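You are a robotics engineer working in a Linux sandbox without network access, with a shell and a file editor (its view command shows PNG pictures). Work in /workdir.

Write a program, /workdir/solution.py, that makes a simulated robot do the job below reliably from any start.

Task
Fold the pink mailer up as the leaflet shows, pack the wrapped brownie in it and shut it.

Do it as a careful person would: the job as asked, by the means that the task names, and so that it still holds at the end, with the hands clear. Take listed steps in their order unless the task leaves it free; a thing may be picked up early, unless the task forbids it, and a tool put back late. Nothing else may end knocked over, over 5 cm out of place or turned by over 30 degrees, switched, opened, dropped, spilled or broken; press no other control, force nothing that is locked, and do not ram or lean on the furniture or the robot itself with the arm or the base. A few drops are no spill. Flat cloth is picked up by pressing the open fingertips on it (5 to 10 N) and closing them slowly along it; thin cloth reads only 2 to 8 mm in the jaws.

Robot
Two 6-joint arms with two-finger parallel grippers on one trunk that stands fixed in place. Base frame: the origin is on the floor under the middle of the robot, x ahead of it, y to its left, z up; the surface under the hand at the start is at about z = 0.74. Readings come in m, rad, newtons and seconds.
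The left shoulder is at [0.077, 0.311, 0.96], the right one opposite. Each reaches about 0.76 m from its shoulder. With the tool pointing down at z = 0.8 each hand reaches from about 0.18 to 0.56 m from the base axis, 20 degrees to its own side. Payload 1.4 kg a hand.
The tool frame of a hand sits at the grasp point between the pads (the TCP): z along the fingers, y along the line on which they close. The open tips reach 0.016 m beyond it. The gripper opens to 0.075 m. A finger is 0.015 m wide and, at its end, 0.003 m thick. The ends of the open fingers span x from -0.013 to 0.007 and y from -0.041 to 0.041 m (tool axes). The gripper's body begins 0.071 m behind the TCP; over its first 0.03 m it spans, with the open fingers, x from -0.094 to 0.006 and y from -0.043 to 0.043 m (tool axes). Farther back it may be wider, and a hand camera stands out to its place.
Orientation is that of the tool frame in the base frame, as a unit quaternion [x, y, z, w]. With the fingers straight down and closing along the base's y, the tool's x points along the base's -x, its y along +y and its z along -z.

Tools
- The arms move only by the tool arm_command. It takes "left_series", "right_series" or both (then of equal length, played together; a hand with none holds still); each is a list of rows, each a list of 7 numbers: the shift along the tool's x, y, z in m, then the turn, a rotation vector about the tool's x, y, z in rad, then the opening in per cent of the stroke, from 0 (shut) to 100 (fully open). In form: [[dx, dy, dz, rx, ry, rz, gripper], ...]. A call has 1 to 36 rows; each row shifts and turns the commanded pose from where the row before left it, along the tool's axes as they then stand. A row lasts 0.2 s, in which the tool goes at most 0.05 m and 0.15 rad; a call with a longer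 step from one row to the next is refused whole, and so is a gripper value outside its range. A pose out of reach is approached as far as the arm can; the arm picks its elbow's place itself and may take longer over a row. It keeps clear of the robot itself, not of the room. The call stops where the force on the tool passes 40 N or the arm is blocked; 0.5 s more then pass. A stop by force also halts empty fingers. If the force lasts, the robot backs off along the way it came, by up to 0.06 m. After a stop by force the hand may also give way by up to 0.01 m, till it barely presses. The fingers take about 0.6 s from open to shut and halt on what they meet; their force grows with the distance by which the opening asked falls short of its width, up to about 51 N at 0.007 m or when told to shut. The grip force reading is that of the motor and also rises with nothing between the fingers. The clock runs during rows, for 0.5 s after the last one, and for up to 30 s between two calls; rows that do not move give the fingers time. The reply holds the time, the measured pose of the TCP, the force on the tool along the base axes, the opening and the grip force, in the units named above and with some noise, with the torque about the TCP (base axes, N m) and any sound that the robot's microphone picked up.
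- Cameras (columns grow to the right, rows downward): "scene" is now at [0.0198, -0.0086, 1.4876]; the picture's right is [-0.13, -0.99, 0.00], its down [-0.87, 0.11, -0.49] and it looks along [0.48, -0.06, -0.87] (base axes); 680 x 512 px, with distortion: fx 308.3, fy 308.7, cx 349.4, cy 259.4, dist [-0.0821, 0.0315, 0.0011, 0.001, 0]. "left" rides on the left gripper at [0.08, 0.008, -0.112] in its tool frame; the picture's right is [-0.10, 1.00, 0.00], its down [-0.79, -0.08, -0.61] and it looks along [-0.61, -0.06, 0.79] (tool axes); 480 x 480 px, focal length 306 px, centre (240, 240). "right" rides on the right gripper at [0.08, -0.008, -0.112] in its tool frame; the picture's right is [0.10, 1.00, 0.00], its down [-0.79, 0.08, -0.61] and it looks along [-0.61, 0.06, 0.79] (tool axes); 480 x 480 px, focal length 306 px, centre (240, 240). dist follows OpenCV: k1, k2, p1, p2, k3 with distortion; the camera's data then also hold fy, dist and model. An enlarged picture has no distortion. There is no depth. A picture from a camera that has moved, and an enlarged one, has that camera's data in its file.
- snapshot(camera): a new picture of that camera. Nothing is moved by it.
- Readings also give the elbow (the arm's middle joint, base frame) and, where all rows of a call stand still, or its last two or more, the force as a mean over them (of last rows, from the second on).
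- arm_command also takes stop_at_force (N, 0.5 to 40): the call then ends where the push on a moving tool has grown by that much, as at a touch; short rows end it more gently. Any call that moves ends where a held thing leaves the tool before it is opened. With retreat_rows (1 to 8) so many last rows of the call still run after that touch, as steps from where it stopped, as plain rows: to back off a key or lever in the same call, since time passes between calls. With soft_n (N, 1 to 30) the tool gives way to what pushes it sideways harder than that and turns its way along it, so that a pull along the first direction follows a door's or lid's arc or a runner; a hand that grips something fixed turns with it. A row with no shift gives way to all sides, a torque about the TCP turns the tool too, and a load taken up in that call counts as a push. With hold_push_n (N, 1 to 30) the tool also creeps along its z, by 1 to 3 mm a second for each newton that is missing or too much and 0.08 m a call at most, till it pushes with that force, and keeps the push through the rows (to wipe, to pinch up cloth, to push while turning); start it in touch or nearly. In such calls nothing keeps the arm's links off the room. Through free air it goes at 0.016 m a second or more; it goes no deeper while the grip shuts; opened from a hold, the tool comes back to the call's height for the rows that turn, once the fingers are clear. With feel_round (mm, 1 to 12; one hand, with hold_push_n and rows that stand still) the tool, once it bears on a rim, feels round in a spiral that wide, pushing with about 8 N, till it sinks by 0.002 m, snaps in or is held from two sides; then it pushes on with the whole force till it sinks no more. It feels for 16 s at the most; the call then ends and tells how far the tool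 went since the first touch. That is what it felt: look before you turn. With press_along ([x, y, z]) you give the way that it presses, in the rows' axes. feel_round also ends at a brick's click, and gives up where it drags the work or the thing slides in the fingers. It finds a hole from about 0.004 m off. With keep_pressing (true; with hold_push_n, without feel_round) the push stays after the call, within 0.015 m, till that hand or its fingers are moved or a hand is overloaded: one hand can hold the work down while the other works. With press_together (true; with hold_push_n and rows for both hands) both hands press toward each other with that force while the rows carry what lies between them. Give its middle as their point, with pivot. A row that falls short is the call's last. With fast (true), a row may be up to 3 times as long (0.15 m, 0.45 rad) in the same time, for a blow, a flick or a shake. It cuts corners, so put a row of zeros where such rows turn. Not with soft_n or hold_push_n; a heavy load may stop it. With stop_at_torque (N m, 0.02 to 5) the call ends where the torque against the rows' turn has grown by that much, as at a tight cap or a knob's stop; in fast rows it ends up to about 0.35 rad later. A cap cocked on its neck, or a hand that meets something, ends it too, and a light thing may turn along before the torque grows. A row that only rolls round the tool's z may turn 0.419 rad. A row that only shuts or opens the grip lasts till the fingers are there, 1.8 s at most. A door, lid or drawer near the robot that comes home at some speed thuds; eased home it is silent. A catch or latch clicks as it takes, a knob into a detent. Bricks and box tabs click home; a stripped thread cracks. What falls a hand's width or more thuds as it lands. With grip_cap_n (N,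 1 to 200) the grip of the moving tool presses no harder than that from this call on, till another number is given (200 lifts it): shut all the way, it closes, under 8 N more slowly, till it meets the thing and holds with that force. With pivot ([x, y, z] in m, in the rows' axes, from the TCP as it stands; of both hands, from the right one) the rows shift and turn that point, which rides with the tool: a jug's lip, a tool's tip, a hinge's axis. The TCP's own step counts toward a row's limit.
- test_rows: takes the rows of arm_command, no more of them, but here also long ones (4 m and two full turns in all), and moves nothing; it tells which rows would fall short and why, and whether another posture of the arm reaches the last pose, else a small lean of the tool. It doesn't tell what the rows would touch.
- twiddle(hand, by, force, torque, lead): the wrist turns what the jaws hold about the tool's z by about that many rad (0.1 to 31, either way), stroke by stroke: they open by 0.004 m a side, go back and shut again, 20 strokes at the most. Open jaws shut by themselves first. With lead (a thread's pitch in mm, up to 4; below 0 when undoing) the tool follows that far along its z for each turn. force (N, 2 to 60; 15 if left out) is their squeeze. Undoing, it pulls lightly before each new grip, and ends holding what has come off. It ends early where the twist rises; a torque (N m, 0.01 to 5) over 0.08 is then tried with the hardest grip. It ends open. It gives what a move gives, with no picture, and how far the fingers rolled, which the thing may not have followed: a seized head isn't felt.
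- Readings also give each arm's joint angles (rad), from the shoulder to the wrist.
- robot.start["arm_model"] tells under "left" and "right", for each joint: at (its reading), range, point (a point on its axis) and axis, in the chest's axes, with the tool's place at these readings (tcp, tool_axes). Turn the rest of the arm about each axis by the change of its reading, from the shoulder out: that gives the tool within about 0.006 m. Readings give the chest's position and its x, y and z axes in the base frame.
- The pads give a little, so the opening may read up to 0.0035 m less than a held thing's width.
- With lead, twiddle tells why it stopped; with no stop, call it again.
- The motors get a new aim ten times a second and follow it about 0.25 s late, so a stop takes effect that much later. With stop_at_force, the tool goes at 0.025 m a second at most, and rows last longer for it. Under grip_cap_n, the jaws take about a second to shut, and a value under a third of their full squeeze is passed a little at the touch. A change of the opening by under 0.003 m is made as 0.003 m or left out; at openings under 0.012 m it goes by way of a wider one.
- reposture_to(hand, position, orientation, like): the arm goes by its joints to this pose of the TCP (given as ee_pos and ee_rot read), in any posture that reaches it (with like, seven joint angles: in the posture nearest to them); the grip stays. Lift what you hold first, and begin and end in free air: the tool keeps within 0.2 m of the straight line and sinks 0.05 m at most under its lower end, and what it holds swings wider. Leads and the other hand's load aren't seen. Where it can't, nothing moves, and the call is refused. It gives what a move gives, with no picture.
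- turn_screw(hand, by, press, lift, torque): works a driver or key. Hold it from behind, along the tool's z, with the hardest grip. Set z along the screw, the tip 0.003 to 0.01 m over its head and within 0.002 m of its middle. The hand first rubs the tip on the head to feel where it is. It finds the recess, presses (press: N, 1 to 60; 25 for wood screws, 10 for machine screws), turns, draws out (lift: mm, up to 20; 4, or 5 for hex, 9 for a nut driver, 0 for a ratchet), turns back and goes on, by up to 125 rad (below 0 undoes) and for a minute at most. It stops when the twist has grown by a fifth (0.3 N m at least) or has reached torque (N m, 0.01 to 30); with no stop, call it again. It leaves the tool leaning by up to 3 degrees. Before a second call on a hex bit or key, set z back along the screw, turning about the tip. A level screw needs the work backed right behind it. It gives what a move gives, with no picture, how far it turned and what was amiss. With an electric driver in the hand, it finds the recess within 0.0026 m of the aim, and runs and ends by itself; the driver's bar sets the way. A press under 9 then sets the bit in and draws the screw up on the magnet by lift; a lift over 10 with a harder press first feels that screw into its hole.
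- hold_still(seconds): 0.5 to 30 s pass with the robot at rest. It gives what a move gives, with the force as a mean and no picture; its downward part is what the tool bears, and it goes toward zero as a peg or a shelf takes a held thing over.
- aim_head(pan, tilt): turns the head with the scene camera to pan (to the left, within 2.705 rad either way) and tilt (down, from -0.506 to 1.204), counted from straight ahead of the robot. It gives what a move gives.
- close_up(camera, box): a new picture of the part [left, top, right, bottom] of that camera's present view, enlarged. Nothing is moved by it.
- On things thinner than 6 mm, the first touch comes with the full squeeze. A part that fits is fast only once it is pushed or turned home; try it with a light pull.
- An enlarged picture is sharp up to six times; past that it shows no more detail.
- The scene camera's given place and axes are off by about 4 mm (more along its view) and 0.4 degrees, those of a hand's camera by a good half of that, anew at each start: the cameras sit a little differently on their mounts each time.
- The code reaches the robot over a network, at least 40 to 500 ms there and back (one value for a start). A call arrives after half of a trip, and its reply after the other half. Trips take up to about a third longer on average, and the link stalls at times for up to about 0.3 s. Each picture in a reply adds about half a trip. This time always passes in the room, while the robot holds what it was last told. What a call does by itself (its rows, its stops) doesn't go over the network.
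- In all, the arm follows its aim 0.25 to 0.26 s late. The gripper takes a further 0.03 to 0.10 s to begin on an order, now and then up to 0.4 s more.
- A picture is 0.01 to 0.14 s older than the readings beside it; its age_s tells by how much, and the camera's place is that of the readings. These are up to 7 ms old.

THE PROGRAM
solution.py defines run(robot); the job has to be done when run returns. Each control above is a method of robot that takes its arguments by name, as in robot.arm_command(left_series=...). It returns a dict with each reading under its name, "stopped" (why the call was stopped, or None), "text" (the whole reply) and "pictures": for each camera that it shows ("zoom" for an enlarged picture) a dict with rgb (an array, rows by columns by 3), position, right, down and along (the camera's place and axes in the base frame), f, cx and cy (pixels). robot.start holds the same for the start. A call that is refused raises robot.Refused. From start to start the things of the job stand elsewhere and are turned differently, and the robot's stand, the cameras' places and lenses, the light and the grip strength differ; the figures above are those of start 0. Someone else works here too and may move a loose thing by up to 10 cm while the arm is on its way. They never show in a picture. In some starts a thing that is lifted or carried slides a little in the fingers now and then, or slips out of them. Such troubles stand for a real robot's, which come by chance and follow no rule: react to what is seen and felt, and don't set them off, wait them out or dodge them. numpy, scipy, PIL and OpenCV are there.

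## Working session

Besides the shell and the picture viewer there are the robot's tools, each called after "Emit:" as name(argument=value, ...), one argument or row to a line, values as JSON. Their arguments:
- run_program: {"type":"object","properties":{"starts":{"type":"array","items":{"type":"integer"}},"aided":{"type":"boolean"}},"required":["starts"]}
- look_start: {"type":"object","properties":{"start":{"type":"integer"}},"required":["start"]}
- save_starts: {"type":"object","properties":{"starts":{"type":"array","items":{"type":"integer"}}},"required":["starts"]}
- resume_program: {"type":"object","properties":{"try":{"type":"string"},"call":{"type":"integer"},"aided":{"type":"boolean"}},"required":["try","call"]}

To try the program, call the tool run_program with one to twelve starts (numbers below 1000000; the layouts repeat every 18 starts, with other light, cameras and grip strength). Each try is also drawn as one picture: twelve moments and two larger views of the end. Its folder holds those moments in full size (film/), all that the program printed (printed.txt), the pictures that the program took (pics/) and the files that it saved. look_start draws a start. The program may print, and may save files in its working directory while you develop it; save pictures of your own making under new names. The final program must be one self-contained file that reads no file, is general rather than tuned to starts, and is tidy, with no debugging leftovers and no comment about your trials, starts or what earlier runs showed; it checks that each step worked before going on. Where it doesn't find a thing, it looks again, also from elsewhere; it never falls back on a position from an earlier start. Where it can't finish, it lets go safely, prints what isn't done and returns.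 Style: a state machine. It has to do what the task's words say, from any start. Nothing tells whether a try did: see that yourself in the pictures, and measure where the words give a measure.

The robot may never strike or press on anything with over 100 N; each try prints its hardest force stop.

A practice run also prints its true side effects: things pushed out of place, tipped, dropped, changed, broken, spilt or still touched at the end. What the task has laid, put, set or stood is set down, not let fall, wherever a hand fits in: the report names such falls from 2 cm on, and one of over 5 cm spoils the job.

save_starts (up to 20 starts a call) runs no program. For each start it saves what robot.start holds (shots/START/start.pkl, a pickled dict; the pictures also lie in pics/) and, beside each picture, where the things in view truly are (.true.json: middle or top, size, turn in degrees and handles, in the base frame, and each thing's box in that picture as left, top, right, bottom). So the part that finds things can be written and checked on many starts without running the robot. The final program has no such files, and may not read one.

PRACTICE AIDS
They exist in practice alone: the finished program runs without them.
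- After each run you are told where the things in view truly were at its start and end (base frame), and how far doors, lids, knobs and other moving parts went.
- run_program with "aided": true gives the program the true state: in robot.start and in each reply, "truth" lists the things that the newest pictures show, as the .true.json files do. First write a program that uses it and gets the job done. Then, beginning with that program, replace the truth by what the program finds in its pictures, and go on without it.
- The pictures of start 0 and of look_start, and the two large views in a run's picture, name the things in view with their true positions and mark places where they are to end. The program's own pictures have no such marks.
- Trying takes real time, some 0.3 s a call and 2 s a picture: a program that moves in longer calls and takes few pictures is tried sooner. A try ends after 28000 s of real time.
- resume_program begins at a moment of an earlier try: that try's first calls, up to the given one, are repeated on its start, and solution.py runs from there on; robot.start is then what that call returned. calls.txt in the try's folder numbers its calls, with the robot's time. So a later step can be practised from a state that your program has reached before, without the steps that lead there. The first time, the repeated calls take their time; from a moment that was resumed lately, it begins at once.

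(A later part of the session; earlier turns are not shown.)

```bash
cd /workdir && cat src/e_job.py
```

```text
# ------------------------------------------------------------ working on it
# Places on the mailer are in mm and are given for the right hand; the left hand gets their mirror image.
# A hand's lean is (out, near, spin) in degrees: its body leans out to its own side and near to the robot,
# and spin turns its camera from the robot's side to its own side.

SQUARE = -90 * DEG
FLAT_PLACE = np.array([0.34, 0, SQUARE])              # here the hands reach the flat lid
WORK_PLACE = np.array([0.39, 0, SQUARE])              # and here they have room in front of the front wall
# Place and lean of the hand for each calibration picture.
VIEWS = [((70, -20, 150), (10, 10, 0)), ((60, 20, 90), (0, 0, 70)), ((90, 30, 70), (45, 0, 0)), ((-10, 0, 90), (25, 0, 90)),
         ((120, 0, 90), (20, 0, -40)), ((30, -60, 80), (10, -15, 10)), ((40, -70, 110), (35, 35, -20)),
         ((110, -60, 70), (50, -10, 40)), ((20, 40, 100), (15, 30, 30)), ((0, -50, 70), (5, 0, 0))]
# Spots at which a finger can press on the flat blank.
PRESS_SPOTS = {name: [(u * MM, v * MM, CARD) for u in range(-190, 191, 10) for v in range(-100, 261, 10)
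                      if cv2.pointPolygonTest(np.float32(outline), (u, v), True) > 12] for name, (*_, outline) in PANELS.items()}
SLIDING = 0.38                                        # friction of the card on the table
GENTLE = 4                                            # N of grip that leave no dent in the brownie
LOCKED = 90, 81, 99                                   # the creases of a side wall whose tabs are home
ON_WALL, ON_LID = (38, 0, 90), (60, 0, 90)            # leans for pinching the front wall and the standing lid
SETBACKS = 10
ramp = np.interp


def leaning(arm, out, near, spin):
    return rot(X * arm.side * out * DEG) @ rot(-Y * near * DEG) @ rot(Z * arm.side * spin * DEG) @ facing(-Z, -X)


def on(name, point, angles):
    """Where a point of the flat blank goes when the creases are folded so."""
    return apply(fold(angles)[name], np.array(point) * MM) / MM


def turned(name, direction, angles):
    return fold(angles)[name][:3, :3] @ np.array(direction, float)


def backed(T, distance):
    return T @ pose(-Z * distance * MM)


def require(condition, trouble):
    if not condition:
        raise Trouble(trouble)


class Bench:
    """The robot at the table, and the small skills that the job's steps are made of."""

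    def __init__(self, robot):
        self.robot, self.hands, self.eyes = robot, Hands(robot), Eyes(robot)
        self.left, self.right = self.hands.both

    @property
    def mailer(self):
        return self.eyes.mailer

    def at(self, arm, point, lean, gap=0):
        """Pose with a finger's end at this point: the outer finger of this gap, or the inner one of a gap below 0."""
        place = pose(np.array(point) * [arm.side, 1, 1] * MM, rot(-Z * SQUARE) @ leaning(arm, *lean))
        return self.mailer.frame @ place @ pose(Y * arm.side * gap / 2 * MM)

    def along(self, arm, direction):
        return self.mailer.frame[:3, :3] @ (np.array(direction, float) * [arm.side, 1, 1])

    def beside(self, arm, T, shift):
        return shifted(T, self.along(arm, shift) * MM)

    def lag(self, arm):
        """By how many mm the fingertips have fallen short of their goal."""
        return np.linalg.norm(arm.goal[:3, 3] - arm.tip[:3, 3]) / MM

    def go(self, arm, *steps):
        self.hands.move({arm: list(steps)})

    def glide(self, arm, *steps):
        self.hands.glide({arm: list(steps)})

    def place(self, arm, *steps):
        self.hands.place({arm: list(steps)})

    def leave(self, arm, shift):
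        """Stop pushing and move off."""
        self.go(arm, Step(rows=2), Step(self.beside(arm, arm.goal, shift)))

    def let_go(self, arm, opening, distance=90):
        """Stop pushing, open, and draw back along the fingers."""
        self.go(arm, Step(arm.tip, rows=2))
        self.hands.grip(arm, opening)
        self.go(arm, Step(backed(arm.goal, distance)))

    def park(self, *arms):
        """Move out sideways, then to where the hands hide nothing."""
        paths = {}
        for arm in arms:
            x, y, z = arm.goal[:3, 3]
            aside = pose([min(x, 0.45), -arm.side * max(-arm.side * y, 0.22), max(z, TABLE_Z + 0.13)], leaning(arm, 20, 15, 0))
            rest = pose([0.27, -0.33 * arm.side, TABLE_Z + 0.19], leaning(arm, 0, 0, 0))
            paths[arm] = [Step(aside, 25)] * (z < TABLE_Z + 0.18) + [Step(rest, 35)]
        self.hands.move(paths)

    def hold_down(self, arm, point, lean, force, above=60):
        """Press the flat card onto the table with shut fingers."""
        self.go(arm, Step(self.at(arm, (*point, above), lean), 30, 0))
        self.glide(arm, Step(self.at(arm, (*point, 11), lean), 15))
        self.go(arm, Step(self.at(arm, (*point, 3), lean), 4), Step(push=-force * Z, rows=2))

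    def pinch(self, arm, point, lean, opening):
        """Take a standing panel between the fingers."""
        target = self.at(arm, point, lean)
        self.go(arm, Step(backed(target, 85), 25, opening))
        self.glide(arm, Step(target, 15))
        self.hands.grip(arm, 0)
        require(arm.gap > 1.2, "the fingers missed the card")

    def calibrate(self, arms, views):
        """Learn the arms' errors from their own cameras' views of the flat blank; tells whether it lay still."""
        middle = on_table([np.clip(self.mailer.x[0], 0.34, 0.4), np.clip(self.mailer.x[1], -0.05, 0.1), SQUARE])
        before = {arm: arm.terms for arm in arms}
        for arm in arms:
            seen, ends = [], ([], [])
            for point, lean in views:
                target = pose(apply(middle, np.array(point) * [arm.side, 1, 1] * MM), leaning(arm, *lean))
                if not arm.reaches(target):
                    continue
                self.glide(arm, Step(target, 25, OPEN), Step())
                picture = Picture(self.robot.snapshot(camera=arm.name)["pictures"][arm.name], gripper=True)
                arm.refine(arm.q, picture.pose @ inv(arm.mount), 30)
                picture.pose = arm.camera
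                camera = self.mailer.locate_camera(picture, 0.01, 0.1, (40, 30, 20, 14, 8, 5, 3, 3))
                if camera is not None and np.linalg.norm(camera[:3, 3] - picture.pose[:3, 3]) < 0.035:
                    seen.append((arm.q, arm.way, camera))
                    arm.calibrate(seen)
                for found, corner in zip(ends, TIP_CORNERS):
                    found.append(finger_end(picture, picture.pixels(apply(inv(arm.mount), corner))))
            arm.find_tips(picture, [[end for end in found if end is not None] for found in ends])
            arm.known = len(seen) if seen and arm.calibrate(seen) < 0.002 else 0
            self.park(arm)
        if self.eyes.measure() > 0.002:
            for arm in arms:
                arm.terms, arm.known = before[arm], 0
                arm.goal = arm.tip
        return all(arm.known >= 0.6 * len(views) for arm in arms)

    def short_of_leaflet(self, x):
        """This place for the flat blank, or as much nearer the robot as keeps its lid off what stands behind."""
        room, edge = self.eyes.table.room(), RIM[RIM_PANEL == NAMES.index("tuck")]
        places = [x - X * back for back in np.arange(0, 0.06, 0.003)]
        return next((p for p in places if room(apply(on_table(p), edge)) > 0.006), places[-1])

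    def drag_to(self, target):
        """Slide and turn the blank, stage by stage, under a finger of each hand."""
        for _ in range(10):
            miss = target - self.mailer.x
            miss[2] = (miss[2] + np.pi) % (2 * np.pi) - np.pi
            if (np.abs(miss) < [0.009, 0.012, 3 * DEG]).all():
                return
            goal = self.mailer.x + miss / max(1, abs(miss[2]) / (28 * DEG), np.linalg.norm(miss[:2]) / 0.16)
            self.drag(self.short_of_leaflet(goal) if self.mailer["back"] < 30 else goal)
            self.eyes.measure()
        raise Trouble("the blank does not follow the fingers")

    def drag(self, goal, force=14):
        start, end, half = (on_table(x) for x in (self.mailer.x, goal, (self.mailer.x + goal) / 2))
        moves = fold(self.mailer.angles)
        spots = np.array([spot for name, spots in PRESS_SPOTS.items() if moves[name][2, 2] > 0.99 for spot in spots])
        strokes = {}
        for arm in self.hands.both:
            ideal = [np.clip(half[0, 3] - 0.01, 0.31, 0.42), min(half[1, 3] - 0.145 * arm.side, 0.36), TABLE_Z]
            for spot in sorted(spots, key=lambda spot: np.linalg.norm(apply(half, spot) - ideal)):
                x, y, _ = apply(half, spot)
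                R = leaning(arm, ramp(-y * arm.side, [0.14, 0.38], [45, 0]), ramp(x, [0.3, 0.5], [0, 25]), 0)
                strokes[arm] = [pose(apply(frame, spot), R) for frame in (start, end)]
                if all(arm.reaches(T) and T[0, 3] > 0.285 for T in strokes[arm]):
                    break
            else:
                raise Trouble("the blank is out of reach")
        self.hands.move({arm: [Step(backed(a, 70), 30, 0)] for arm, (a, _) in strokes.items()})
        self.hands.glide({arm: [Step(shifted(a, 0.01 * Z), 15)] for arm, (a, _) in strokes.items()})
        self.hands.move({arm: [Step(a, 4), Step(push=-force * Z, rows=2)] for arm, (a, _) in strokes.items()})
        rows = int(max(np.linalg.norm(b[:3, 3] - a[:3, 3]) for a, b in strokes.values()) / 0.008) + 1
        paths = {}
        for arm, (a, b) in strokes.items():
            pull = force * (SLIDING * unit(b[:3, 3] - a[:3, 3] + 1e-9) - Z)
            paths[arm] = [Step(push=pull, rows=2), Step(b, 8, push=pull, rows=rows), Step(push=-force * Z, rows=2),
                          Step(rows=2), Step(backed(b, 70))]
        self.hands.move(paths)
        self.mailer.x = np.array(goal)

    def scoop(self, arm, name, edge):
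        """Push an open finger against a flat flap's edge and bend the flap up; tells whether it stays up."""
        u, v = edge
        lean, flap = (10, 0, 0), "right " + name
        for force in (6, 7.5, 6, 9, 7.5):
            if self.mailer[f"{arm.name} {name}"] > 11:
                break
            self.go(arm, Step(self.at(arm, (u + 7, v, 50), lean, OPEN), 30, OPEN))
            self.place(arm, Step(self.at(arm, (u + 6, v, 7), lean, OPEN), 12))
            self.go(arm, Step(self.at(arm, (u + 6, v, 0), lean, OPEN), 3, push=-2 * Z, rows=3),
                    Step(self.at(arm, (u - 2, v, 0), lean, OPEN), 3, push=self.along(arm, (-2, 0, -2))),
                    Step(self.at(arm, (u, v, 0.5), lean, OPEN), 3, push=self.along(arm, (-force, 0, -1.5)), rows=3))
            arc = []
            for t in np.linspace(0, 45, 7)[1:]:
                push = turned(flap, (-force * ramp(t, [15, 40], [1, 0.6]), 0, ramp(t, [0, 10], [0, 1.1])), {flap: t})
                arc.append(Step(self.at(arm, on(flap, (u, v, 0.5), {flap: t}), lean, OPEN), 10, push=self.along(arm, push)))
            self.go(arm, *arc)
            self.go(arm, Step(rows=2), Step(self.beside(arm, arm.goal, (20, 0, 12)), 10), Step(self.at(arm, (u + 90, v - 20, 80), (20, 10, 0), OPEN)))
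            self.eyes.measure({f"{arm.name} {name}": 18})
        require(self.mailer[f"{arm.name} {name}"] > 11, f"the {name} does not come up")

    def fold_ear(self, arm, which):
        """Fold an ear in, and so much farther that it springs back to about square."""
        name, ear = f"{arm.name} {which} ear", f"right {which} ear"

        def step(angle, force):
            angles = {"front": 90, "back": self.mailer["back"], ear: angle}
            if which == "back":
                lean = [ramp(angle, [90, 135], ends) for ends in ((45, 15), (30, 45), (0, 30))]
            else:
                lean = ramp(angle, [130, 165], [60, 65]), 3, 0
            point = on(ear, (123, 78 if which == "back" else -78, ramp(angle, [90, 165], [-4, -1])), angles)
            return Step(self.at(arm, point, lean), 12, 0, self.along(arm, turned(ear, (0, 0, force), angles)))

        for force in (1.1, 2, 3):
            if self.mailer[name] > 76:
                break
            first = min(self.mailer[name], 70) - 22
            near = self.beside(arm, step(first, 0).pose, (50, 0, 25))
            self.go(arm, Step(self.beside(arm, near, (20, -40 if which == "back" else 0, 15)), 25, 0), Step(near))
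            self.glide(arm, step(first, 0))
            self.go(arm, *[step(angle, force) for angle in np.r_[np.linspace(first, 90, 9)[1:], np.linspace(90, 165, 7)[1:]]])
            self.go(arm, *[step(angle, max(0, angle - 90) / 70) for angle in np.linspace(165, 70, 7)[1:]])
            self.leave(arm, (70, 0, 30))
            self.eyes.measure({"back": self.mailer["back"], name: 88})
        require(self.mailer[name] > 76, f"the {name} does not stay in")

    def roll_side(self, arm, holder):
        """Raise a side wall and roll its inner half over the ears, between the open fingers."""
        def step(outer, over):
            top = ramp(over, [0, 26, 113, 159, 180], [0, 13, 99, 99, 70])
            angles = {"right outer": outer, "right top": top, "right inner": over - top}
            point = on("right inner", (ramp(over, [30, 90], [185, 199]), -5, -1.5), angles)
            reach = point - (90.5, -5, 37)            # from where the other finger bears on the outer wall
            out, gap = min(60, np.arctan2(reach[2], -reach[0]) / DEG), np.linalg.norm(reach)
            if over < 60:
                out, gap = ramp(outer, [0, 45], [57, 60]), ramp(outer + over, [40, 110], [0, 58])
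            if out < -4:
                out, gap = -4, (60 - point[2]) * 0.07 - reach[0]
            point[2] = max(point[2], 4)
            push = turned("right inner", (0, 0, ramp(over, [10, 25, 90, 150, 165], [1.2, 3, 2.2, 2.2, 0])), angles)
            push = push * [ramp(over, [90, 115], [1, 0]), 1, 1] - Z * ramp(over, [105, 120, 150, 162], [0, 3, 3, 0])
            return Step(self.at(arm, point, (out, ramp(outer, [0, 60], [0, 30]), 0), -gap), 8, gap, self.along(arm, push))

        name, lean, level = arm.name + " outer", (57, 0, 0), holder.goal
        self.go(arm, Step(self.at(arm, (235, -25, 40), lean), 25, 0))
        self.glide(arm, Step(self.at(arm, (228, -35, 4), lean), 10))
        tilt = turn_about(apply(self.mailer.frame, [-0.088 * arm.side, 0, 0]), -self.mailer.frame[:3, 1] * arm.side * 7 * DEG)
        self.go(holder, Step(rows=2), Step(shifted(tilt @ level, 0.003 * Z), 4, rows=4), Step(rows=2))
        self.go(arm, Step(self.at(arm, (185, -25, 4), lean), 8))
        self.go(holder, Step(level, 4, rows=4), Step(push=-5 * Z, rows=2))
        self.eyes.measure({name: max(self.mailer[name], 8)})
        require(self.mailer[name] > 3 and holder.gap > 1.2, "the side flap did not come up")
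        self.go(arm, *[step(t, min(8, t / 2)) for t in range(0, 91, 10)], *[step(90, over) for over in range(20, 91, 10)])
        self.go(arm, *[step(90, over) for over in range(100, 151, 10)])
        self.go(arm, *[step(90, over) for over in (156, 162, 168, 174, 180, 180)])
        self.mailer.angles.update(zip((name, arm.name + " top", arm.name + " inner"), LOCKED))

    def lock_side(self, arm):
        """Pinch the rolled wall lightly and draw it down, till its tabs click into the floor."""
        before, lean = self.hands.clicks, (0, 35, 0)
        for squeeze, push in ((4, 10), (6, 14), (10, 20), (4, 12)):
            self.go(arm, Step(self.at(arm, (85, 0, 21), lean), 6, min(arm.grip, 20), rows=2), Step(rows=2))
            self.hands.grip(arm, 0, squeeze)
            require(5 < arm.gap < 16, "the side wall is not between the fingers")
            self.go(arm, Step(push=-push * Z, rows=3), Step(push=-push * Z, rows=2))
            self.go(arm, Step(arm.tip, rows=2))
            if self.hands.clicks > before:
                return
            self.hands.grip(arm, arm.gap + 5)
        raise Trouble("the tabs did not click")

    def take_brownie(self, tilts):
        """Grip it gently, the hand tilted along it by one of these angles; returns its pose in the hand."""
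        arm, place = self.right, on_table(self.eyes.brownie)
        for tilt, turn in itertools.product(tilts, (0, np.pi)):
            lying = place @ pose(R=rot(Z * turn))
            grasp = lying @ pose([-0.004, 0, 0.011], facing(-Z, -X) @ rot(-Y * tilt * DEG))
            if arm.reaches(grasp) and arm.reaches(backed(grasp, 70)):
                break
        else:
            raise Trouble("the brownie is out of reach")
        self.go(arm, Step(shifted(backed(grasp, 70), 0.03 * Z), 25, OPEN))
        self.place(arm, Step(backed(grasp, 40), 15))
        self.glide(arm, Step(grasp, 10))
        self.hands.grip(arm, 38, GENTLE)
        require(self.holds_brownie, "the fingers missed the brownie")
        self.in_hand = inv(grasp) @ lying

    @property
    def holds_brownie(self):
        return self.right.grip == 38 and 47 < self.right.gap < 58

    def set_brownie(self, x, height):
        """Carry it at this height to x and set it down."""
        arm = self.right
        ends = [on_table(x + Z * turn) @ inv(self.in_hand) for turn in (0, np.pi)]
        end = min(ends, key=lambda T: (not arm.reaches(T), np.linalg.norm(gap6(arm.goal, T)[3:])))
        self.go(arm, Step(shifted(arm.goal, Z * (end[2, 3] + height - arm.goal[2, 3])), 8), Step(shifted(end, Z * height), 15))
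        require(self.holds_brownie, "the brownie slipped")
        self.place(arm, Step(shifted(end, 0.004 * Z), 8))
        self.go(arm, Step(end, 3), Step(rows=2))
        self.hands.grip(arm, OPEN, GENTLE)
        self.go(arm, Step(backed(end, 70), 15))
        self.hands.grip(arm, OPEN)

    def bear_on(self, arm, step, stages, force, most, others=lambda value: {}):
        """Follow step(value, force) stage by stage, bearing on the card as hard as it needs; returns that force."""
        for values in stages:
            self.hands.move({arm: [step(value, force) for value in values], **others(values[-1])})
            direction = unit(step(values[-1], 2).push - step(values[-1], 1).push)
            for _ in range(4):
                behind = (arm.goal[:3, 3] - arm.tip[:3, 3]) @ direction
                force = float(np.clip(force + 0.7 * arm.stiffness(direction) * behind, 0.5, most))
                if behind < 0.0025:
                    break
                self.go(arm, *[step(values[-1], force)] * 2)
        return force

    def on_tuck(self, arm, lid, tuck, push, gap=None):
        """The near finger on the tuck and the far one behind the lid; push is along the tuck and onto it."""
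        angles, lean = {"back": 90, "lid": lid, "tuck": tuck}, (42, ramp(lid, [0, 70], [ramp(tuck, [0, 112], [0, -6]), 35]), 90)
        point = on("tuck", (-15, 259, -ramp(tuck, [0, 60, 90, 110], [7, 4.5, 4, 3])), angles)
        if gap is None:
            normal, across = turned("lid", -Z, angles), rot(-Z * SQUARE) @ leaning(self.right, *lean) @ -Y
            gap = (normal @ (on("lid", (0, 200, 0), angles) - point) + ramp(lid, [40, 70], [3, 0])) / (normal @ across)
        return Step(self.at(arm, point, lean, -gap), 8, gap, self.along(arm, turned("tuck", (0, *push), angles)))

    def on_lid(self, arm, lid, near, gap, force):
        """The far finger on the lid, near its front edge."""
        angles = {"back": 90, "lid": lid}
        return Step(self.at(arm, on("lid", (-15, 194, -3.5), angles), (42, near, 90), gap), 6, gap,
                    self.along(arm, turned("lid", (0, 0, force), angles)))

    def squeeze_wing(self, arm):
        """Fold a wing right over onto the lid, so that it springs back to a little past square."""
        def step(angle):
            angles = {"back": 90, "right wing": angle}
            point = on("right wing", (ramp(angle, [90, 150], [116, 110]), 170, 0), angles) + Y * ramp(angle, [0, 70, 110], [4, 2.5, 0])
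            gap = max(ramp(angle, [110, 140], [70, 58.5]) - point[1], 4)
            push = turned("right wing", (0, 0, ramp(angle, [0, 12], [0, 2.1])), angles)
            push *= ramp(angle, [140, 165], [1, 0]), ramp(angle, [110, 135], [1, 0]), 1
            return Step(self.at(arm, point, (ramp(angle, [60, 150], [60, 77]), 0, 90), -gap), 8, gap, self.along(arm, push))

        self.go(arm, Step(self.at(arm, (150, 60, 135), ON_LID), grip=8), Step(self.at(arm, (145, 72, 130), ON_LID)))
        self.glide(arm, step(-12))
        self.go(arm, *map(step, np.linspace(0, 90, 10)))
        self.go(arm, *map(step, np.linspace(100, 165, 8)))
        self.hands.grip(arm, 0, 20)
        require(4 < arm.gap < 12, f"the {arm.name} wing is not between the fingers")
        self.mailer.angles[arm.name + " wing"] = 172

    def release_wing(self, arm):
        self.hands.grip(arm, 12)
        self.go(arm, Step(self.at(arm, (46, 60, 114), (75, 0, 90), 66), 8, 66), Step(self.at(arm, (100, 62, 122), (68, 0, 90), 66), 12),
                Step(self.at(arm, (150, 58, 130), ON_LID, 66)))
        self.mailer.angles[arm.name + " wing"] = 103
```

```bash
cd /workdir && cat src/f_states.py; cat dev/hook.py dev/mk.sh
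```

```text
# --------------------------------------------------------------- the states

class Job(Bench):
    """The state machine. Each state does one step, checks it, and returns the next state."""

    def __init__(self, robot):
        super().__init__(robot)
        self.state, self.setbacks, self.packed = self.find_things, 0, False

    def run(self):
        while self.state:
            self.advance()

    def advance(self):
        try:
            self.state = self.state()
        except (Trouble, self.robot.Refused) as trouble:
            print(f"{self.state.__name__}: {trouble}")
            self.setbacks += 1
            self.state = self.recover if self.setbacks < SETBACKS else self.give_up if self.state != self.give_up else None

    def find_things(self):
        self.park(*self.hands.both)
        for pan in (0, 0.4, -0.4):
            self.eyes.face(pan)
            self.mailer.search(self.eyes.view, np.arange(-180, 180, 4) * DEG)
            self.eyes.mailer = self.eyes.fit_mailer(self.mailer, [])
            if self.mailer.met > 0.5 and self.eyes.find_brownie():
                break
        else:
            raise Trouble("the mailer and the brownie are not both to be seen")
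        self.eyes.face()
        self.eyes.measure()
        self.eyes.true_up()
        self.eyes.map_table()
        return self.clear_brownie

    def brownie_spot(self):
        """A place for the brownie that is clear of the blank's way and of the hands' work: its own, if that will do."""
        goal = self.short_of_leaflet(FLAT_PLACE) if self.mailer["back"] < 30 else WORK_PLACE
        way = [shape for t in np.linspace(0, 1, 9) for shape in outlines(on_table(self.mailer.x + t * (goal - self.mailer.x)), self.mailer.angles)]
        room = self.eyes.table.room(way)
        spots = [np.array([x, y, SQUARE]) for x in np.arange(0.5, 0.551, 0.01) for y in np.arange(-0.36, -0.179, 0.01)]

        def cost(x):
            corners = block(on_table(x), 0.1, 0.06, 0)
            return 5 * max(0, 0.03 - room(corners)) + np.linalg.norm(x[:2] - (0.52, -0.205))

        corners = block(on_table(self.eyes.brownie), *BROWNIE)
        if corners[:, 0].min() > 0.468 and corners[:, 1].max() < -0.135 and room(corners) > 0.008:
            return self.eyes.brownie
        return min(spots, key=cost)

    def clear_brownie(self):
        require(self.eyes.find_brownie(), "the brownie is not to be seen")
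        self.spot = self.brownie_spot()
        if self.spot is self.eyes.brownie:
            return self.square_up
        if not self.right.known:
            require(self.calibrate([self.right], VIEWS[:5]), "the right hand's camera did not agree with the scene")
            return self.clear_brownie
        self.take_brownie((0, 12, -15, -28))
        self.set_brownie(self.spot, 0.012)
        self.park(self.right)
        require(self.eyes.brownie_near(self.spot), "the brownie is not where it was put")
        self.eyes.measure()
        return self.square_up

    def square_up(self):
        if self.mailer["back"] > 10:
            return self.raise_back
        self.drag_to(self.short_of_leaflet(FLAT_PLACE))
        if min(self.left.known, self.right.known) < 6:
            self.park(*self.hands.both)
            self.eyes.measure()
            require(self.calibrate(self.hands.both, VIEWS), "the hands' cameras did not agree with the scene")
        return self.lift_wing

    def lift_wing(self):
        """Bend the left wing up, to get a finger under the lid."""
        self.hold_down(self.right, (15, 165), (30, 20, 0), 22)
        self.eyes.measure()
        self.scoop(self.left, "wing", (126, 180))
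        self.leave(self.right, (20, -20, 40))
        return self.raise_back

    def raise_back(self):
        """Swing the lid and the back wall up, and so far over that the wall springs back to nearly upright."""
        arm, holder = self.left, self.right

        def step(angle, share=1.0):
            angles = {"back": angle, "lid": share * ramp(angle, [0, 10, 100, 125], [0, 5, 5, 0])}
            point = on("lid", (ramp(angle, [0, 10, 30, 60, 120], [108, 95, 80, 70, 50]), ramp(angle, [0, 90, 130], [175, 150, 104]), -4), angles)
            lean = ramp(angle, [0, 15, 50, 110], [57, 72, 72, 50]), ramp(angle, [90, 120], [0, -5]), 0
            push = turned("lid", (0, 0, share * ramp(angle, [100, 130, 140, 160], [1.3, 3.3, 4, 27])), angles)
            return Step(self.at(arm, np.maximum(point, (-999, -999, 5)), lean), 12, 0, self.along(arm, push))

        def come_behind():
            entry = step(self.mailer["back"] - 15, 0)
            self.go(arm, Step(self.beside(arm, entry.pose, (110, 0, 0)), 25, 0))
            self.glide(arm, entry)

        if self.mailer["back"] < 35:
            self.hold_down(holder, (45, -20), (35, ramp(self.mailer.x[0], [0.29, 0.34], [10, 25]), 90), 22, 45)
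            self.eyes.measure()
            if self.mailer["back"] < 20:
                self.go(arm, Step(self.at(arm, (150, 175, 35), (57, 0, 0)), grip=0))
                self.place(arm, Step(self.at(arm, (138, 175, 5), (57, 0, 0)), 10))
                self.go(arm, Step(self.at(arm, (108, 175, 5), (57, 0, 0)), 4, push=self.along(arm, -X)))
            else:
                come_behind()
            self.go(arm, *map(step, np.arange(max(self.mailer["back"] - 15, 4), 101, 4)),
                    *[step(angle, max(0, angle - 52) / 48) for angle in np.linspace(100, 42, 10)[1:]])
            self.leave(holder, (0, 0, 30))
            self.hold_down(holder, (145, 5), (50, 5, 0), 22, 33)
        else:
            self.hold_down(holder, (145, 5), (50, 5, 0), 22)
            come_behind()
        self.eyes.measure({"back": max(self.mailer["back"], 49)})
        require(self.mailer["back"] > 30, "the lid did not come up")
        self.go(arm, *[step(angle, ramp(angle, [50, 90], [0, 1])) for angle in np.linspace(self.mailer["back"] - 7, 140, 18)[1:]])
        self.go(arm, *map(step, (147, 147, 153, 153, 160, 160, 160, 160)))
        self.go(arm, *[step(angle, ramp(angle, [75, 115], [0, 1])) for angle in np.linspace(160, 62, 18)[1:]])
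        self.leave(arm, (110, 0, 0))
        self.leave(holder, (30, 0, 50))
        self.go(arm, Step(self.at(arm, (200, 0, 100), (45, 0, 0)), 30))
        self.eyes.measure({"back": 84, "left back ear": -18, "right back ear": -18})
        require(self.mailer["back"] > 70, "the back wall does not stay up")
        return self.bend_front

    def bend_front(self):
        """Get a finger under the front wall by way of its ear, and bend the wall so that it stays off the table."""
        arm, holder, lean = self.right, self.left, (65, 0, 0)
        self.drag_to(WORK_PLACE)
        self.hold_down(holder, (15, -18), (45, 0, 90), 22)
        self.eyes.measure()
        if self.mailer["front"] > 18:
            return self.raise_front

        def step(angle, share=1.0):
            point = np.maximum(on("front", (70, -106, -2), {"front": angle}), (-999, -999, 3))
            push = turned("front", (0, 0, share * ramp(angle, [0, 10], [0, 6.5])), {"front": angle})
            lean = ramp(angle, [0, 15, 60], [65, 68, 62]), 0, ramp(angle, [15, 60], [0, -20])
            return Step(self.at(arm, point, lean, OPEN), 8, OPEN, self.along(arm, push))

        self.scoop(arm, "front ear", (137.4, -80))
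        self.go(arm, Step(self.at(arm, (158, -95, 30), lean, OPEN), grip=OPEN))
        self.place(arm, Step(self.at(arm, (146, -95, 4), lean, OPEN), 10))
        self.go(arm, Step(self.at(arm, (92, -106, 3), lean, OPEN), 6, push=self.along(arm, -X)))
        self.go(arm, Step(self.at(arm, (72, -106, 3), lean, OPEN), 4, push=self.along(arm, -4 * X)))
        self.go(arm, *map(step, np.linspace(0, 30, 7)[1:]))
        self.go(arm, *map(step, np.linspace(30, 62, 6)[1:]))
        self.go(arm, *[step(angle, max(0, angle - 30) / 32) for angle in np.linspace(62, 20, 5)[1:]])
        self.leave(arm, (90, 0, 25))
        self.eyes.measure({"front": 27, "right front ear": 17})
        require(self.mailer["front"] > 18, "the front wall does not stay off the table")
        return self.raise_front

    def raise_front(self):
        """Close the right hand on the front wall, so that it holds it upright."""
        arm = self.right

        def step(angle):
            u, v, w = on("front", (40, -114.5, 0), {"front": angle})
            gap = np.clip(-v - 45, 0, OPEN) if angle < 90 else 7
            return Step(self.at(arm, (u, v - 2 * (angle == 90), max(w - 26, 7)), ON_WALL, -gap), 8, gap,
                        self.along(arm, Y * ramp(angle, [15, 30, 70, 90], [0, 4, 3, 0])))

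        first = np.clip(self.mailer["front"] - 15, 15, 45)
        entry = self.beside(arm, step(first).pose, (0, -7, 0))
        self.go(arm, Step(self.beside(arm, entry, (60, 0, 70)), 25, OPEN))
        self.glide(arm, Step(entry, 8, step(first).grip))
        self.go(arm, *map(step, np.linspace(first, 60, 7)))
        self.go(arm, *map(step, (70, 80, 90)), Step(rows=2))
        self.hands.grip(arm, 0)
        self.go(arm, Step(push=-6 * Z, rows=2))
        require(1.2 < arm.gap < 5, "the front wall is not between the fingers")
        self.leave(self.left, (70, 0, 70))
        self.go(self.left, Step(self.at(self.left, (190, -30, 80), (50, 0, 30)), 25))
        self.eyes.measure({"back": self.mailer["back"], "front": 89})
        require(self.mailer["front"] > 78, "the front wall is not upright")
        return self.fold_left_ears

    def fold_left_ears(self):
        """Fold them in, draw the back wall upright by its ear, and pinch the tips of both: that holds both walls."""
        arm, ear = self.left, "right back ear"
        for which in ("front", "back"):
            self.fold_ear(arm, which)

        def on_ear(angle):
            return self.at(arm, on(ear, (119, 86, 1.5), {"back": angle, ear: 90}), (0, 45 - (92 - angle) * 0.7, 0))

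        now = self.mailer["back"]
        self.go(arm, Step(self.beside(arm, backed(on_ear(now), 60), (50, 0, 10)), 25, 38), Step(backed(on_ear(now), 60)))
        self.glide(arm, Step(on_ear(now), 15))
        self.hands.grip(arm, 0, 4)
        require(arm.gap > 1.2, "the fingers missed the back ear")
        self.go(arm, *[Step(on_ear(angle), 6, push=self.along(arm, (0, -0.5, -1))) for angle in np.linspace(now, 94, 5)[1:]])
        self.hands.grip(arm, 19)
        self.go(arm, Step(self.at(arm, (85.2, 15, 19), (0, 42, 0)), 8), Step(rows=2))
        self.hands.grip(arm, 0, 4)
        self.go(arm, Step(shifted(arm.tip, -0.003 * Z), 4, push=-3 * Z, rows=3))
        self.hands.grip(arm, 0)
        require(arm.gap > 1.2, "the fingers missed the ears")
        self.let_go(self.right, 30)
        self.go(self.right, Step(self.at(self.right, (190, -40, 100), (50, 0, 30)), 25))
        self.eyes.measure({"back": 90, "front": 89})
        require(min(self.mailer["back"], self.mailer["front"]) > 83, "the pinched ears do not hold the walls upright")
        return self.fold_right_side

    def fold_right_side(self):
        for which in ("front", "back"):
            self.fold_ear(self.right, which)
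        self.roll_side(self.right, self.left)
        self.lock_side(self.right)
        self.hands.grip(self.right, 0)
        self.go(self.right, Step(push=-5 * Z, rows=2))
        self.let_go(self.left, 26)
        return self.fold_left_side

    def fold_left_side(self):
        """The right hand holds the locked wall; the left bends its wing out of the way, and rolls and locks its side."""
        arm, lean = self.left, (35, 35, 0)
        if self.right.grip:
            self.pinch(self.right, (85, 5, 22), (0, 38, 0), 30)
            self.go(self.right, Step(push=-5 * Z, rows=2))
        self.go(arm, Step(self.at(arm, (190, -20, 110), lean), 25))
        self.eyes.measure({name: self.mailer[name] for name in ("left wing", "left front ear", "left back ear")})
        require(min(self.mailer["left front ear"], self.mailer["left back ear"]) > 70, "the left ears have come out")
        if self.mailer["left wing"] > 3:
            self.go(arm, Step(self.at(arm, (130, 0, 130), lean), 25, 0), Step(self.at(arm, (116, 40, 122), lean)),
                    Step(self.at(arm, (114, 88, 120), lean), 8, push=self.along(arm, 2 * Y)))
            self.go(arm, Step(self.at(arm, (130, 30, 122), lean), 15), Step(self.at(arm, (190, 0, 90), lean), 25))
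            self.mailer.angles["left wing"] = -2
        self.roll_side(arm, self.right)
        self.lock_side(arm)
        for arm in self.hands.both:
            self.let_go(arm, 24, 80)
            self.go(arm, Step(self.at(arm, (200, -30, 130), (30, 15, 60)), 25))
        self.eyes.measure({"left outer": 90, "right outer": 90})
        require(min(self.mailer["left outer"], self.mailer["right outer"]) > 80, "a side wall has sprung open")
        return self.pack

    def slide_back(self):
        """If the box has strayed, take it by a side wall and slide it to where the work is done."""
        if (np.abs(self.mailer.x - WORK_PLACE) > [0.022, 0.03, 9 * DEG]).any():
            arm = self.left if self.mailer.x[1] > 0 else self.right
            self.pinch(arm, (85, -10, 40), (0, ramp(self.mailer.x[0], [0.3, 0.38], [15, 35]), 0), 34)
            self.go(arm, Step(on_table(WORK_PLACE) @ inv(self.mailer.frame) @ arm.goal, 8, push=-Z), Step(rows=2))
            self.let_go(arm, 24, 70)
            self.park(arm)
            self.mailer.x = WORK_PLACE.copy()
            self.eyes.measure()

    def brownie_inside(self):
        return (np.abs(apply(inv(self.mailer.frame), np.r_[self.eyes.brownie[:2], TABLE_Z])[:2]) < (0.04, 0.035)).all()

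    def pack(self):
        """Set the brownie on the box's floor."""
        arm, lean = self.right, (12, 18, 90)
        self.slide_back()
        self.park(arm)
        require(self.eyes.find_brownie(), "the brownie is not to be seen")
        if not self.brownie_inside():
            self.take_brownie((12,))
            self.go(arm, Step(shifted(arm.goal, 0.015 * Z), 10), Step(self.at(arm, (215, -10, 35), lean), 15))
            self.eyes.measure()
            require(self.holds_brownie, "the brownie slipped")
            self.go(arm, Step(self.at(arm, (170, -15, 95), lean)), Step(self.at(arm, (4, -8, 92), lean)))
            require(self.holds_brownie, "the brownie slipped")
            self.place(arm, Step(self.at(arm, (4, 13, 26), lean), 10))
            self.go(arm, Step(self.at(arm, (4, 14, 22), lean), 3, rows=2))
            self.hands.grip(arm, 59, GENTLE)
            self.go(arm, Step(self.at(arm, (4, -8, 92), lean), 15), Step(self.at(arm, (170, -30, 120), (20, 10, 90)), 25))
            self.hands.grip(arm, 59)
            self.eyes.measure()
            require(self.eyes.brownie_near(self.mailer.x) and self.brownie_inside(), "the brownie is not in the box")
        self.packed = True
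        return self.fold_wings

    def fold_wings(self):
        left, right = self.hands.both
        self.go(left, Step(self.at(left, (170, 0, 140), (45, 0, 90)), 25, 38))
        self.pinch(left, (50, 56.5, 115), ON_LID, 38)
        self.go(right, Step(self.at(right, (170, 0, 140), (45, 0, 90)), 25, 8))
        self.eyes.measure()
        self.squeeze_wing(right)
        self.hands.grip(left, 9)
        self.go(left, Step(self.at(left, (140, 57, 135), ON_LID)))
        self.squeeze_wing(left)
        self.release_wing(right)
        self.eyes.measure({"right wing": 103})
        require(self.mailer["right wing"] > 88, "the wing does not stay in")
        return self.shut_lid

    def shut_lid(self):
        """Fold the tuck over, and swing the lid down by it, so that it enters behind the front wall."""
        arm, holder, lean = self.right, self.left, (55, -2, 0)
        entry = self.on_tuck(arm, 0, -15, (0, 0), 30)
        self.go(arm, Step(self.at(arm, (150, 60, 190), (50, 3, 90)), 25, 30), Step(self.beside(arm, entry.pose, (120, 0, -10))))
        self.glide(arm, entry)
        self.bear_on(arm, lambda t, force: self.on_tuck(arm, 0, t, (0, force * min(1, t / 12)), None if t > 85 else 30 + t / 8.5),
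                     [(0, 8, 16, 24), (32, 40, 48), (56, 64, 72), (80, 88, 96), (104, 112)], 4, 10,
                     lambda t: {holder: [Step(push=self.along(holder, 3 * max(0, np.cos(t * DEG)) * Y), rows=3)]})
        require(self.lag(arm) < 18, "the tuck did not fold")
        self.release_wing(holder)
        self.mailer.angles["tuck"] = 114
        self.eyes.measure()
        self.go(holder, Step(self.at(holder, (150, 85, 100), (55, 0, 45)), grip=0), Step(self.at(holder, (110, 90, 40), lean)),
                Step(self.at(holder, (10, 76, 12), lean)))
        self.place(holder, Step(self.at(holder, (10, 64.5, 6), lean), 6))
        self.go(holder, Step(self.at(holder, (10, 64.5, 2), lean), 3, push=-10 * Z, rows=3))
        self.eyes.measure()
        force = self.bear_on(arm, lambda lid, force: self.on_tuck(arm, lid, 114, (force, 4.5)),
                             [(5, 10, 15), (20, 25, 30), (35, 40, 45), (50, 55), (60, 65), (68, 71)], 3, 8)
        require(self.lag(arm) < 14, "the tuck did not go in")
        self.go(arm, self.on_lid(arm, 73, 20, 48, force), self.on_lid(arm, 76, 5, 60, force))
        self.go(arm, self.on_lid(arm, 90, 5, 60, 6), self.on_lid(arm, 90, 5, 60, 12), Step(push=-12 * Z, rows=3))
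        self.leave(arm, (30, 0, 70))
        self.leave(holder, (90, 30, 40))
        self.mailer.angles.update(lid=90, tuck=90)
        return self.check_shut

    def check_shut(self):
        self.park(*self.hands.both)
        self.eyes.measure({"lid": 90})
        require(self.mailer["lid"] > 86, "the lid is not shut")
        print("The brownie is packed and the mailer is shut.")

    def free_hands(self):
        """Set down what is held, let go, and get clear."""
        if self.holds_brownie:
            self.set_brownie(self.spot, max(0.012, self.right.goal[2, 3] - TABLE_Z))
        for arm in self.hands.both:
            arm.goal, arm.push = arm.tip, np.zeros(3)
            if arm.goal[2, 3] < TABLE_Z + 0.25 and abs(arm.goal[1, 3] - self.mailer.x[1]) < 0.3:
                self.let_go(arm, min(arm.gap + 16, OPEN), 80)
            self.park(arm)

    def recover(self):
        """Let go, see how far the job has got, and take it up from there."""
        self.free_hands()
        if self.eyes.table is None:
            return self.find_things
        raise SystemExit

    def give_up(self):
        print("Not done.")
        self.free_hands()


def run(robot):
    Job(robot).run()


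# ---- dev hooks
import pickle,glob,os,time,sys,traceback
np.set_printoptions(precision=1,suppress=True,linewidth=220)
SHORT={'pink mailer':'box','wrapped brownie':'brownie'}
KNOWN={'t','chest position','chest axes','head pan, tilt'}
ab=lambda n:''.join(w[0] for w in n.split()).upper() if ' ' in n else n
LOGF=open('log.txt','a')
def log(*a):print(*a,file=LOGF,flush=True)
class Spy:
    def __init__(s,robot): s.r=robot;s.start=robot.start;s.Refused=robot.Refused;s.n=0;s.truth={};s.said={};s.t=robot.start.get('t',0);s.eat(robot.start)
    def eat(s,r):
        for t in r.get('truth',[]):
            n=t['name'];n=SHORT.get(n,n.replace('pink mailer ','').replace(' wall','').replace('lid wing','wing').replace(' flap',''));s.truth[n]=dict(t,n=s.n)
        s.t=r.get('t',s.t);s.last=r
    def __getattr__(s,k):
        f=getattr(s.r,k)
        def g(**kw):
            s.n+=1;r=f(**kw);s.eat(r)
            snd=[l[:230] for l in r['text'].split('\n') if l.split(':')[0] not in KNOWN and not l.startswith(('left_','right_','right joints','left joints'))] if k=='arm_command' else []
            if snd:log('   >>',s.n,snd)
            return r
        return g
    def ang(s):
        o=''
        for k in('box','brownie'):
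            b=s.truth.get(k)
            if b:
                v=np.r_[np.array(b['centre'])*1000,b['yaw'],b['tilt']]
                if np.abs(v-s.said.get(k,0)).max()>1.5:s.said[k]=v;o+='%s(%.0f,%.0f,%.0f,%.0f,%.0f) '%(k,*v)
        return o+' '.join('%s=%.0f%s'%(ab(n),s.truth[n]['now'],'' if s.truth[n]['n']==s.n else '?') for n in NAMES if n in s.truth and 'now' in s.truth[n] and abs(s.truth[n]['now']-s.said.get(n,0))>=2 and not s.said.update({n:s.truth[n]['now']}))
JOB=[None]
def where():
    return '/'.join('%s:%d'%(f.name,f.lineno) for f in traceback.extract_stack()[:-2] if f.name not in('run','advance','go','glide','place','move','<module>','g','w') and 'solution' in f.filename)[-44:]
def _wrap(cls,name,after):
    f=getattr(cls,name)
    def w(s,*a,**k):
        try:r=f(s,*a,**k)
        except Trouble:after(s,None,*a,**k);raise
        after(s,r,*a,**k);return r
    setattr(cls,name,w)
def _hands(H,arms):
    J=JOB[0];B=inv(J.mailer.frame);f=lambda v:'(%.0f,%.0f,%.0f)'%tuple(v*1000)
    log(H.robot.n,where(),*['%s%s m%s g%.0f'%(a.name[0].upper(),f(apply(B,a.tip[:3,3])),f(B[:3,:3]@(a.tip[:3,3]-a.goal[:3,3])),a.gap) for a in arms],H.robot.ang())
_wrap(Hands,'move',lambda H,r,paths:_hands(H,paths))
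_wrap(Hands,'grip',lambda H,r,arm,*a:_hands(H,[arm]))
def _fit(E,m,guess,unknown):
    if m is None:return
    T=E.robot.truth;b=T.get('box');p=E.zoom
    e='' if not b else 'err%s '%((m.x-[*b['centre'][:2],b['yaw']*DEG])*[1000,1000,1/DEG])
    log(E.robot.n,'SEE',where()[-30:],m.x*[1000,1000,1/DEG],e+'met%.2f wr%.2f'%(m.met,m.wrong),' '.join('%s%.0f'%(ab(n),m[n])+('/%.0f'%T[n]['now'] if n in T else '') for n in NAMES[1:] if n in unknown or n in T and T[n]['n']==E.robot.n and abs(T[n]['now']-m[n])>6))
    im=p.rgb[...,::-1].copy()
    for o in outlines(m.frame,m.angles):cv2.polylines(im,[np.int32(p.project(o)*16)],True,(0,255,0),1,cv2.LINE_AA,4)
    cv2.putText(im,'%d %s'%(E.robot.n,JOB[0].state.__name__),(5,25),0,.8,(0,255,255),2);cv2.imwrite('s%04d.jpg'%E.robot.n,im)
_wrap(Eyes,'fit_mailer',_fit)
def _br(E,r,*a):
    b=E.robot.truth.get('brownie');log(E.robot.n,'BROWNIE',r,'%.2f'%E.score,r and E.brownie*[1000,1000,1/DEG],b and (b['centre'],b['yaw'],b['tilt']))
_wrap(Eyes,'brownie_near',_br)
_wrap(Bench,'calibrate',lambda J,r,arms,views:log('CAL',r,[(a.known,(inv(a.tip_from_camera)@inv(a.mount)@pose(TIP))[:3,3]*-1000,a.terms[:3]*1000,a.terms[6:12]*1000) for a in arms]))
def plain(o):return {k:v for k,v in o.__dict__.items() if k not in('robot','chain','hands','eyes','left','right','both','state','reply','zoom')}
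def pack_(o):
    if isinstance(o,(Picture,Mailer,Table,Plan,Chain)):return ('@',type(o).__name__,{k:pack_(v) for k,v in o.__dict__.items() if not(isinstance(o,Picture) and k in('rgb','red','blue','rosy','brown','level','free')) and k!='source'})
    return {k:pack_(v) for k,v in o.items()} if isinstance(o,dict) else o
def unpack_(o):
    if isinstance(o,tuple) and len(o)==3 and isinstance(o[0],str) and o[0]=='@':x=object.__new__(globals()[o[1]]);x.__dict__.update(unpack_(o[2]));return x
    return {k:unpack_(v) for k,v in o.items()} if isinstance(o,dict) else o
def save(J):
    spy=J.robot;r=J.hands.reply
    d=dict(n=spy.n,t=spy.t,truth=spy.truth,state=J.state.__name__,job=plain(J),eyes=plain(J.eyes),hands=plain(J.hands),arms=[dict(plain(a),chain=a.chain) for a in J.hands.both],q=r['right_joint angles']+r['left_joint angles'])
    d['arms']=[pack_(a) for a in d['arms']]
    pickle.dump(pack_(d),open('/workdir/state/%s_%d_%.1f_%d.pkl'%(d['state'],spy.n,spy.t,time.time()*1e6%1e12),'wb'))
def restore(robot):
    st=robot.start;best=None
    for f in sorted(glob.glob('/workdir/state/*.pkl'),key=os.path.getmtime):
        if abs(float(f.split('_')[-2])-st['t'])>40:continue
        d=pickle.load(open(f,'rb'));e=np.abs(np.array(d['q'])-(st['right_joint angles']+st['left_joint angles'])).max()+.002*abs(d['t']-st['t'])+100*np.abs(np.array(d['arms'][0]['chain'][2]['at'])-START_AT(st,d)).max()
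        if best is None or e<=best[0]:best=(e,f,d)
    e,f,d=best;log('restored',f,'%.4f'%e);spy=Spy(robot);spy.n=d['n'];spy.truth={**d['truth']};spy.eat(st)
    def new(cls,x):o=object.__new__(cls);o.__dict__.update(unpack_(x));o.robot=spy;return o
    J=new(Job,d['job']);J.eyes=new(Eyes,d['eyes']);H=J.hands=new(Hands,d['hands']);H.both=H.left,H.right=J.left,J.right=tuple(new(Arm,a) for a in d['arms'])
    H.take(dict(st,text=''));J.state=getattr(J,FORCE or d['state']);return J
START_AT=lambda st,d:np.array(d['arms'][0]['chain'][2]['at'])
FORCE=None;STOP=None;MAXSET=2
def run(robot):
    J=JOB[0]=restore(robot) if robot.start['t']>1 else Job(Spy(robot));s0=J.setbacks;path=[]
    try:
        while J.state and J.state.__name__!=STOP:
            if path:save(J)
            path.append('%s@%d'%(J.state.__name__[:9],J.robot.n));log('==',J.state.__name__,'call',J.robot.n,'t',J.robot.t);k=J.setbacks;J.advance()
            if J.setbacks>k:log('!! SETBACK',J.robot.n)
            if J.setbacks-s0>=MAXSET:save(J);path.append('%s@%d'%(J.state.__name__[:9],J.robot.n));break
        else:
            if J.state:save(J)
    except BaseException:log(traceback.format_exc());print(traceback.format_exc()[-600:])
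    print(*path,J.robot.n)
#!/bin/bash
# mk.sh 'python settings'  -> dev build ; mk.sh final -> plain build
cd /workdir
if [ "$1" = final ]; then cat src/[a-f]_*.py > solution.py; else (cat src/[a-f]_*.py dev/hook.py; echo "$1") > solution.py; fi
python3 -m py_compile solution.py
```

```bash
cd /workdir && dev/mk.sh 'MAXSET=1' && ls runs | tail -3
```

```text
050_start5
051_start5
052_start5
```

Emit:
run_program(
  starts=[5],
  aided=true,
)

```text
start 5: the program ran to its end; ended at 0 s after 0 calls; force stops 0; side effects: none; picture: runs/053_start5/film.png
truly, at the start (base frame, m): pink mailer middle [0.341, 0.004, 0.741], turned -85.0 degrees; wrapped brownie middle [0.446, -0.252, 0.754], turned -179.0 degrees; pink mailer inside top [0.345, 0.005, 0.743], turned -85.0 degrees; pink mailer left outer wall middle [0.33, 0.121, 0.741], turned to -0.0 degrees (shut 90.0, open 0.0); pink mailer left wall top middle [0.327, 0.153, 0.741], turned to 0.0 degrees (shut 90.0, open 0.0); pink mailer left front ear middle [0.247, 0.106, 0.741], turned to -0.0 degrees (shut 90.0, open 0.0); pink mailer left inner wall middle [0.324, 0.185, 0.741], turned to 0.0 degrees (shut 90.0, open 0.0); pink mailer left back ear middle [0.415, 0.121, 0.741], turned to 0.0 degrees (shut 90.0, open 0.0); pink mailer front wall middle [0.256, -0.003, 0.741], turned to 0.0 degrees (shut 90.0, open 0.0); pink mailer back wall middle [0.426, 0.012, 0.741], turned to -0.0 degrees (shut 90.0, open 0.0); pink mailer left lid wing middle [0.501, 0.117, 0.741], turned to 0.0 degrees (shut 90.0, open 0.0); pink mailer lid middle [0.509, 0.02, 0.741], turned to -0.0 degrees (shut 90.0, open 0.0); pink mailer right outer wall middle [0.351, -0.113, 0.741], turned to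 -0.0 degrees (shut 90.0, open 0.0); pink mailer right front ear middle [0.267, -0.113, 0.741], turned to -0.0 degrees (shut 90.0, open 0.0); pink mailer right back ear middle [0.434, -0.098, 0.741], turned to 0.0 degrees (shut 90.0, open 0.0); pink mailer right wall top middle [0.354, -0.145, 0.741], turned to 0.0 degrees (shut 90.0, open 0.0)
truly, at the end (base frame, m): pink mailer middle [0.341, 0.004, 0.741], turned -85.0 degrees; wrapped brownie middle [0.446, -0.252, 0.754], turned -179.0 degrees; pink mailer inside top [0.345, 0.005, 0.743], turned -85.0 degrees; pink mailer left outer wall middle [0.33, 0.121, 0.741], turned to -0.0 degrees (shut 90.0, open 0.0); pink mailer left wall top middle [0.327, 0.153, 0.741], turned to 0.0 degrees (shut 90.0, open 0.0); pink mailer left front ear middle [0.247, 0.106, 0.741], turned to -0.0 degrees (shut 90.0, open 0.0); pink mailer left inner wall middle [0.324, 0.185, 0.741], turned to 0.0 degrees (shut 90.0, open 0.0); pink mailer left back ear middle [0.415, 0.121, 0.741], turned to 0.0 degrees (shut 90.0, open 0.0); pink mailer front wall middle [0.256, -0.003, 0.741], turned to 0.0 degrees (shut 90.0, open 0.0); pink mailer back wall middle [0.426, 0.012, 0.741], turned to -0.0 degrees (shut 90.0, open 0.0); pink mailer left lid wing middle [0.501, 0.117, 0.741], turned to 0.0 degrees (shut 90.0, open 0.0); pink mailer lid middle [0.509, 0.02, 0.741], turned to -0.0 degrees (shut 90.0, open 0.0); pink mailer right outer wall middle [0.351, -0.113, 0.741], turned to -0.0 degrees (shut 90.0, open 0.0); pink mailer right front ear middle [0.267, -0.113, 0.741], turned to -0.0 degrees (shut 90.0, open 0.0); pink mailer right back ear middle [0.434, -0.098, 0.741], turned to 0.0 degrees (shut 90.0, open 0.0); pink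 mailer right wall top middle [0.354, -0.145, 0.741], turned to 0.0 degrees (shut 90.0, open 0.0)
truly, parts that move: pink mailer left outer wall turns from 90 (shut) to 0 (open) degrees: -0 at the start, -0 to -0 on the way, -0 at the end; pink mailer left wall top turns from 90 (shut) to 0 (open) degrees: 0 at the start, 0 to 0 on the way, 0 at the end; pink mailer left front ear turns from 90 (shut) to 0 (open) degrees: -0 at the start, -0 to -0 on the way, -0 at the end; pink mailer left inner wall turns from 90 (shut) to 0 (open) degrees: 0 at the start, 0 to 0 on the way, 0 at the end; pink mailer left back ear turns from 90 (shut) to 0 (open) degrees: 0 at the start, 0 to 0 on the way, 0 at the end; pink mailer front wall turns from 90 (shut) to 0 (open) degrees: 0 at the start, 0 to 0 on the way, 0 at the end; pink mailer back wall turns from 90 (shut) to 0 (open) degrees: -0 at the start, -0 to -0 on the way, -0 at the end; pink mailer left lid wing turns from 90 (shut) to 0 (open) degrees: 0 at the start, 0 to 0 on the way, 0 at the end

                                                                                                                                 ~~~~~~~~~^^
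  File "solution.py", line 1214, in advance
    self.state = self.state()
                 ~~~~~~~~~~^^
  File "solution.py", line 1221, in find_things
    self.park(*self.hands.both)
    ~~~~~~~~~^^^^^^^^^^^^^^^^^^
  File "solution.py", line 929, in park
    paths[arm] = [Step(aside, 25)] * (z < TABLE_Z + 0.18) + [Step(rest, 35)]
                 ~~~~~~~~~~~~~~~~~~^~~~~~~~~~~~~~~~~~~~~~
TypeError: can't multiply sequence by non-int of type 'numpy.bool'

find_thin@0 0
```

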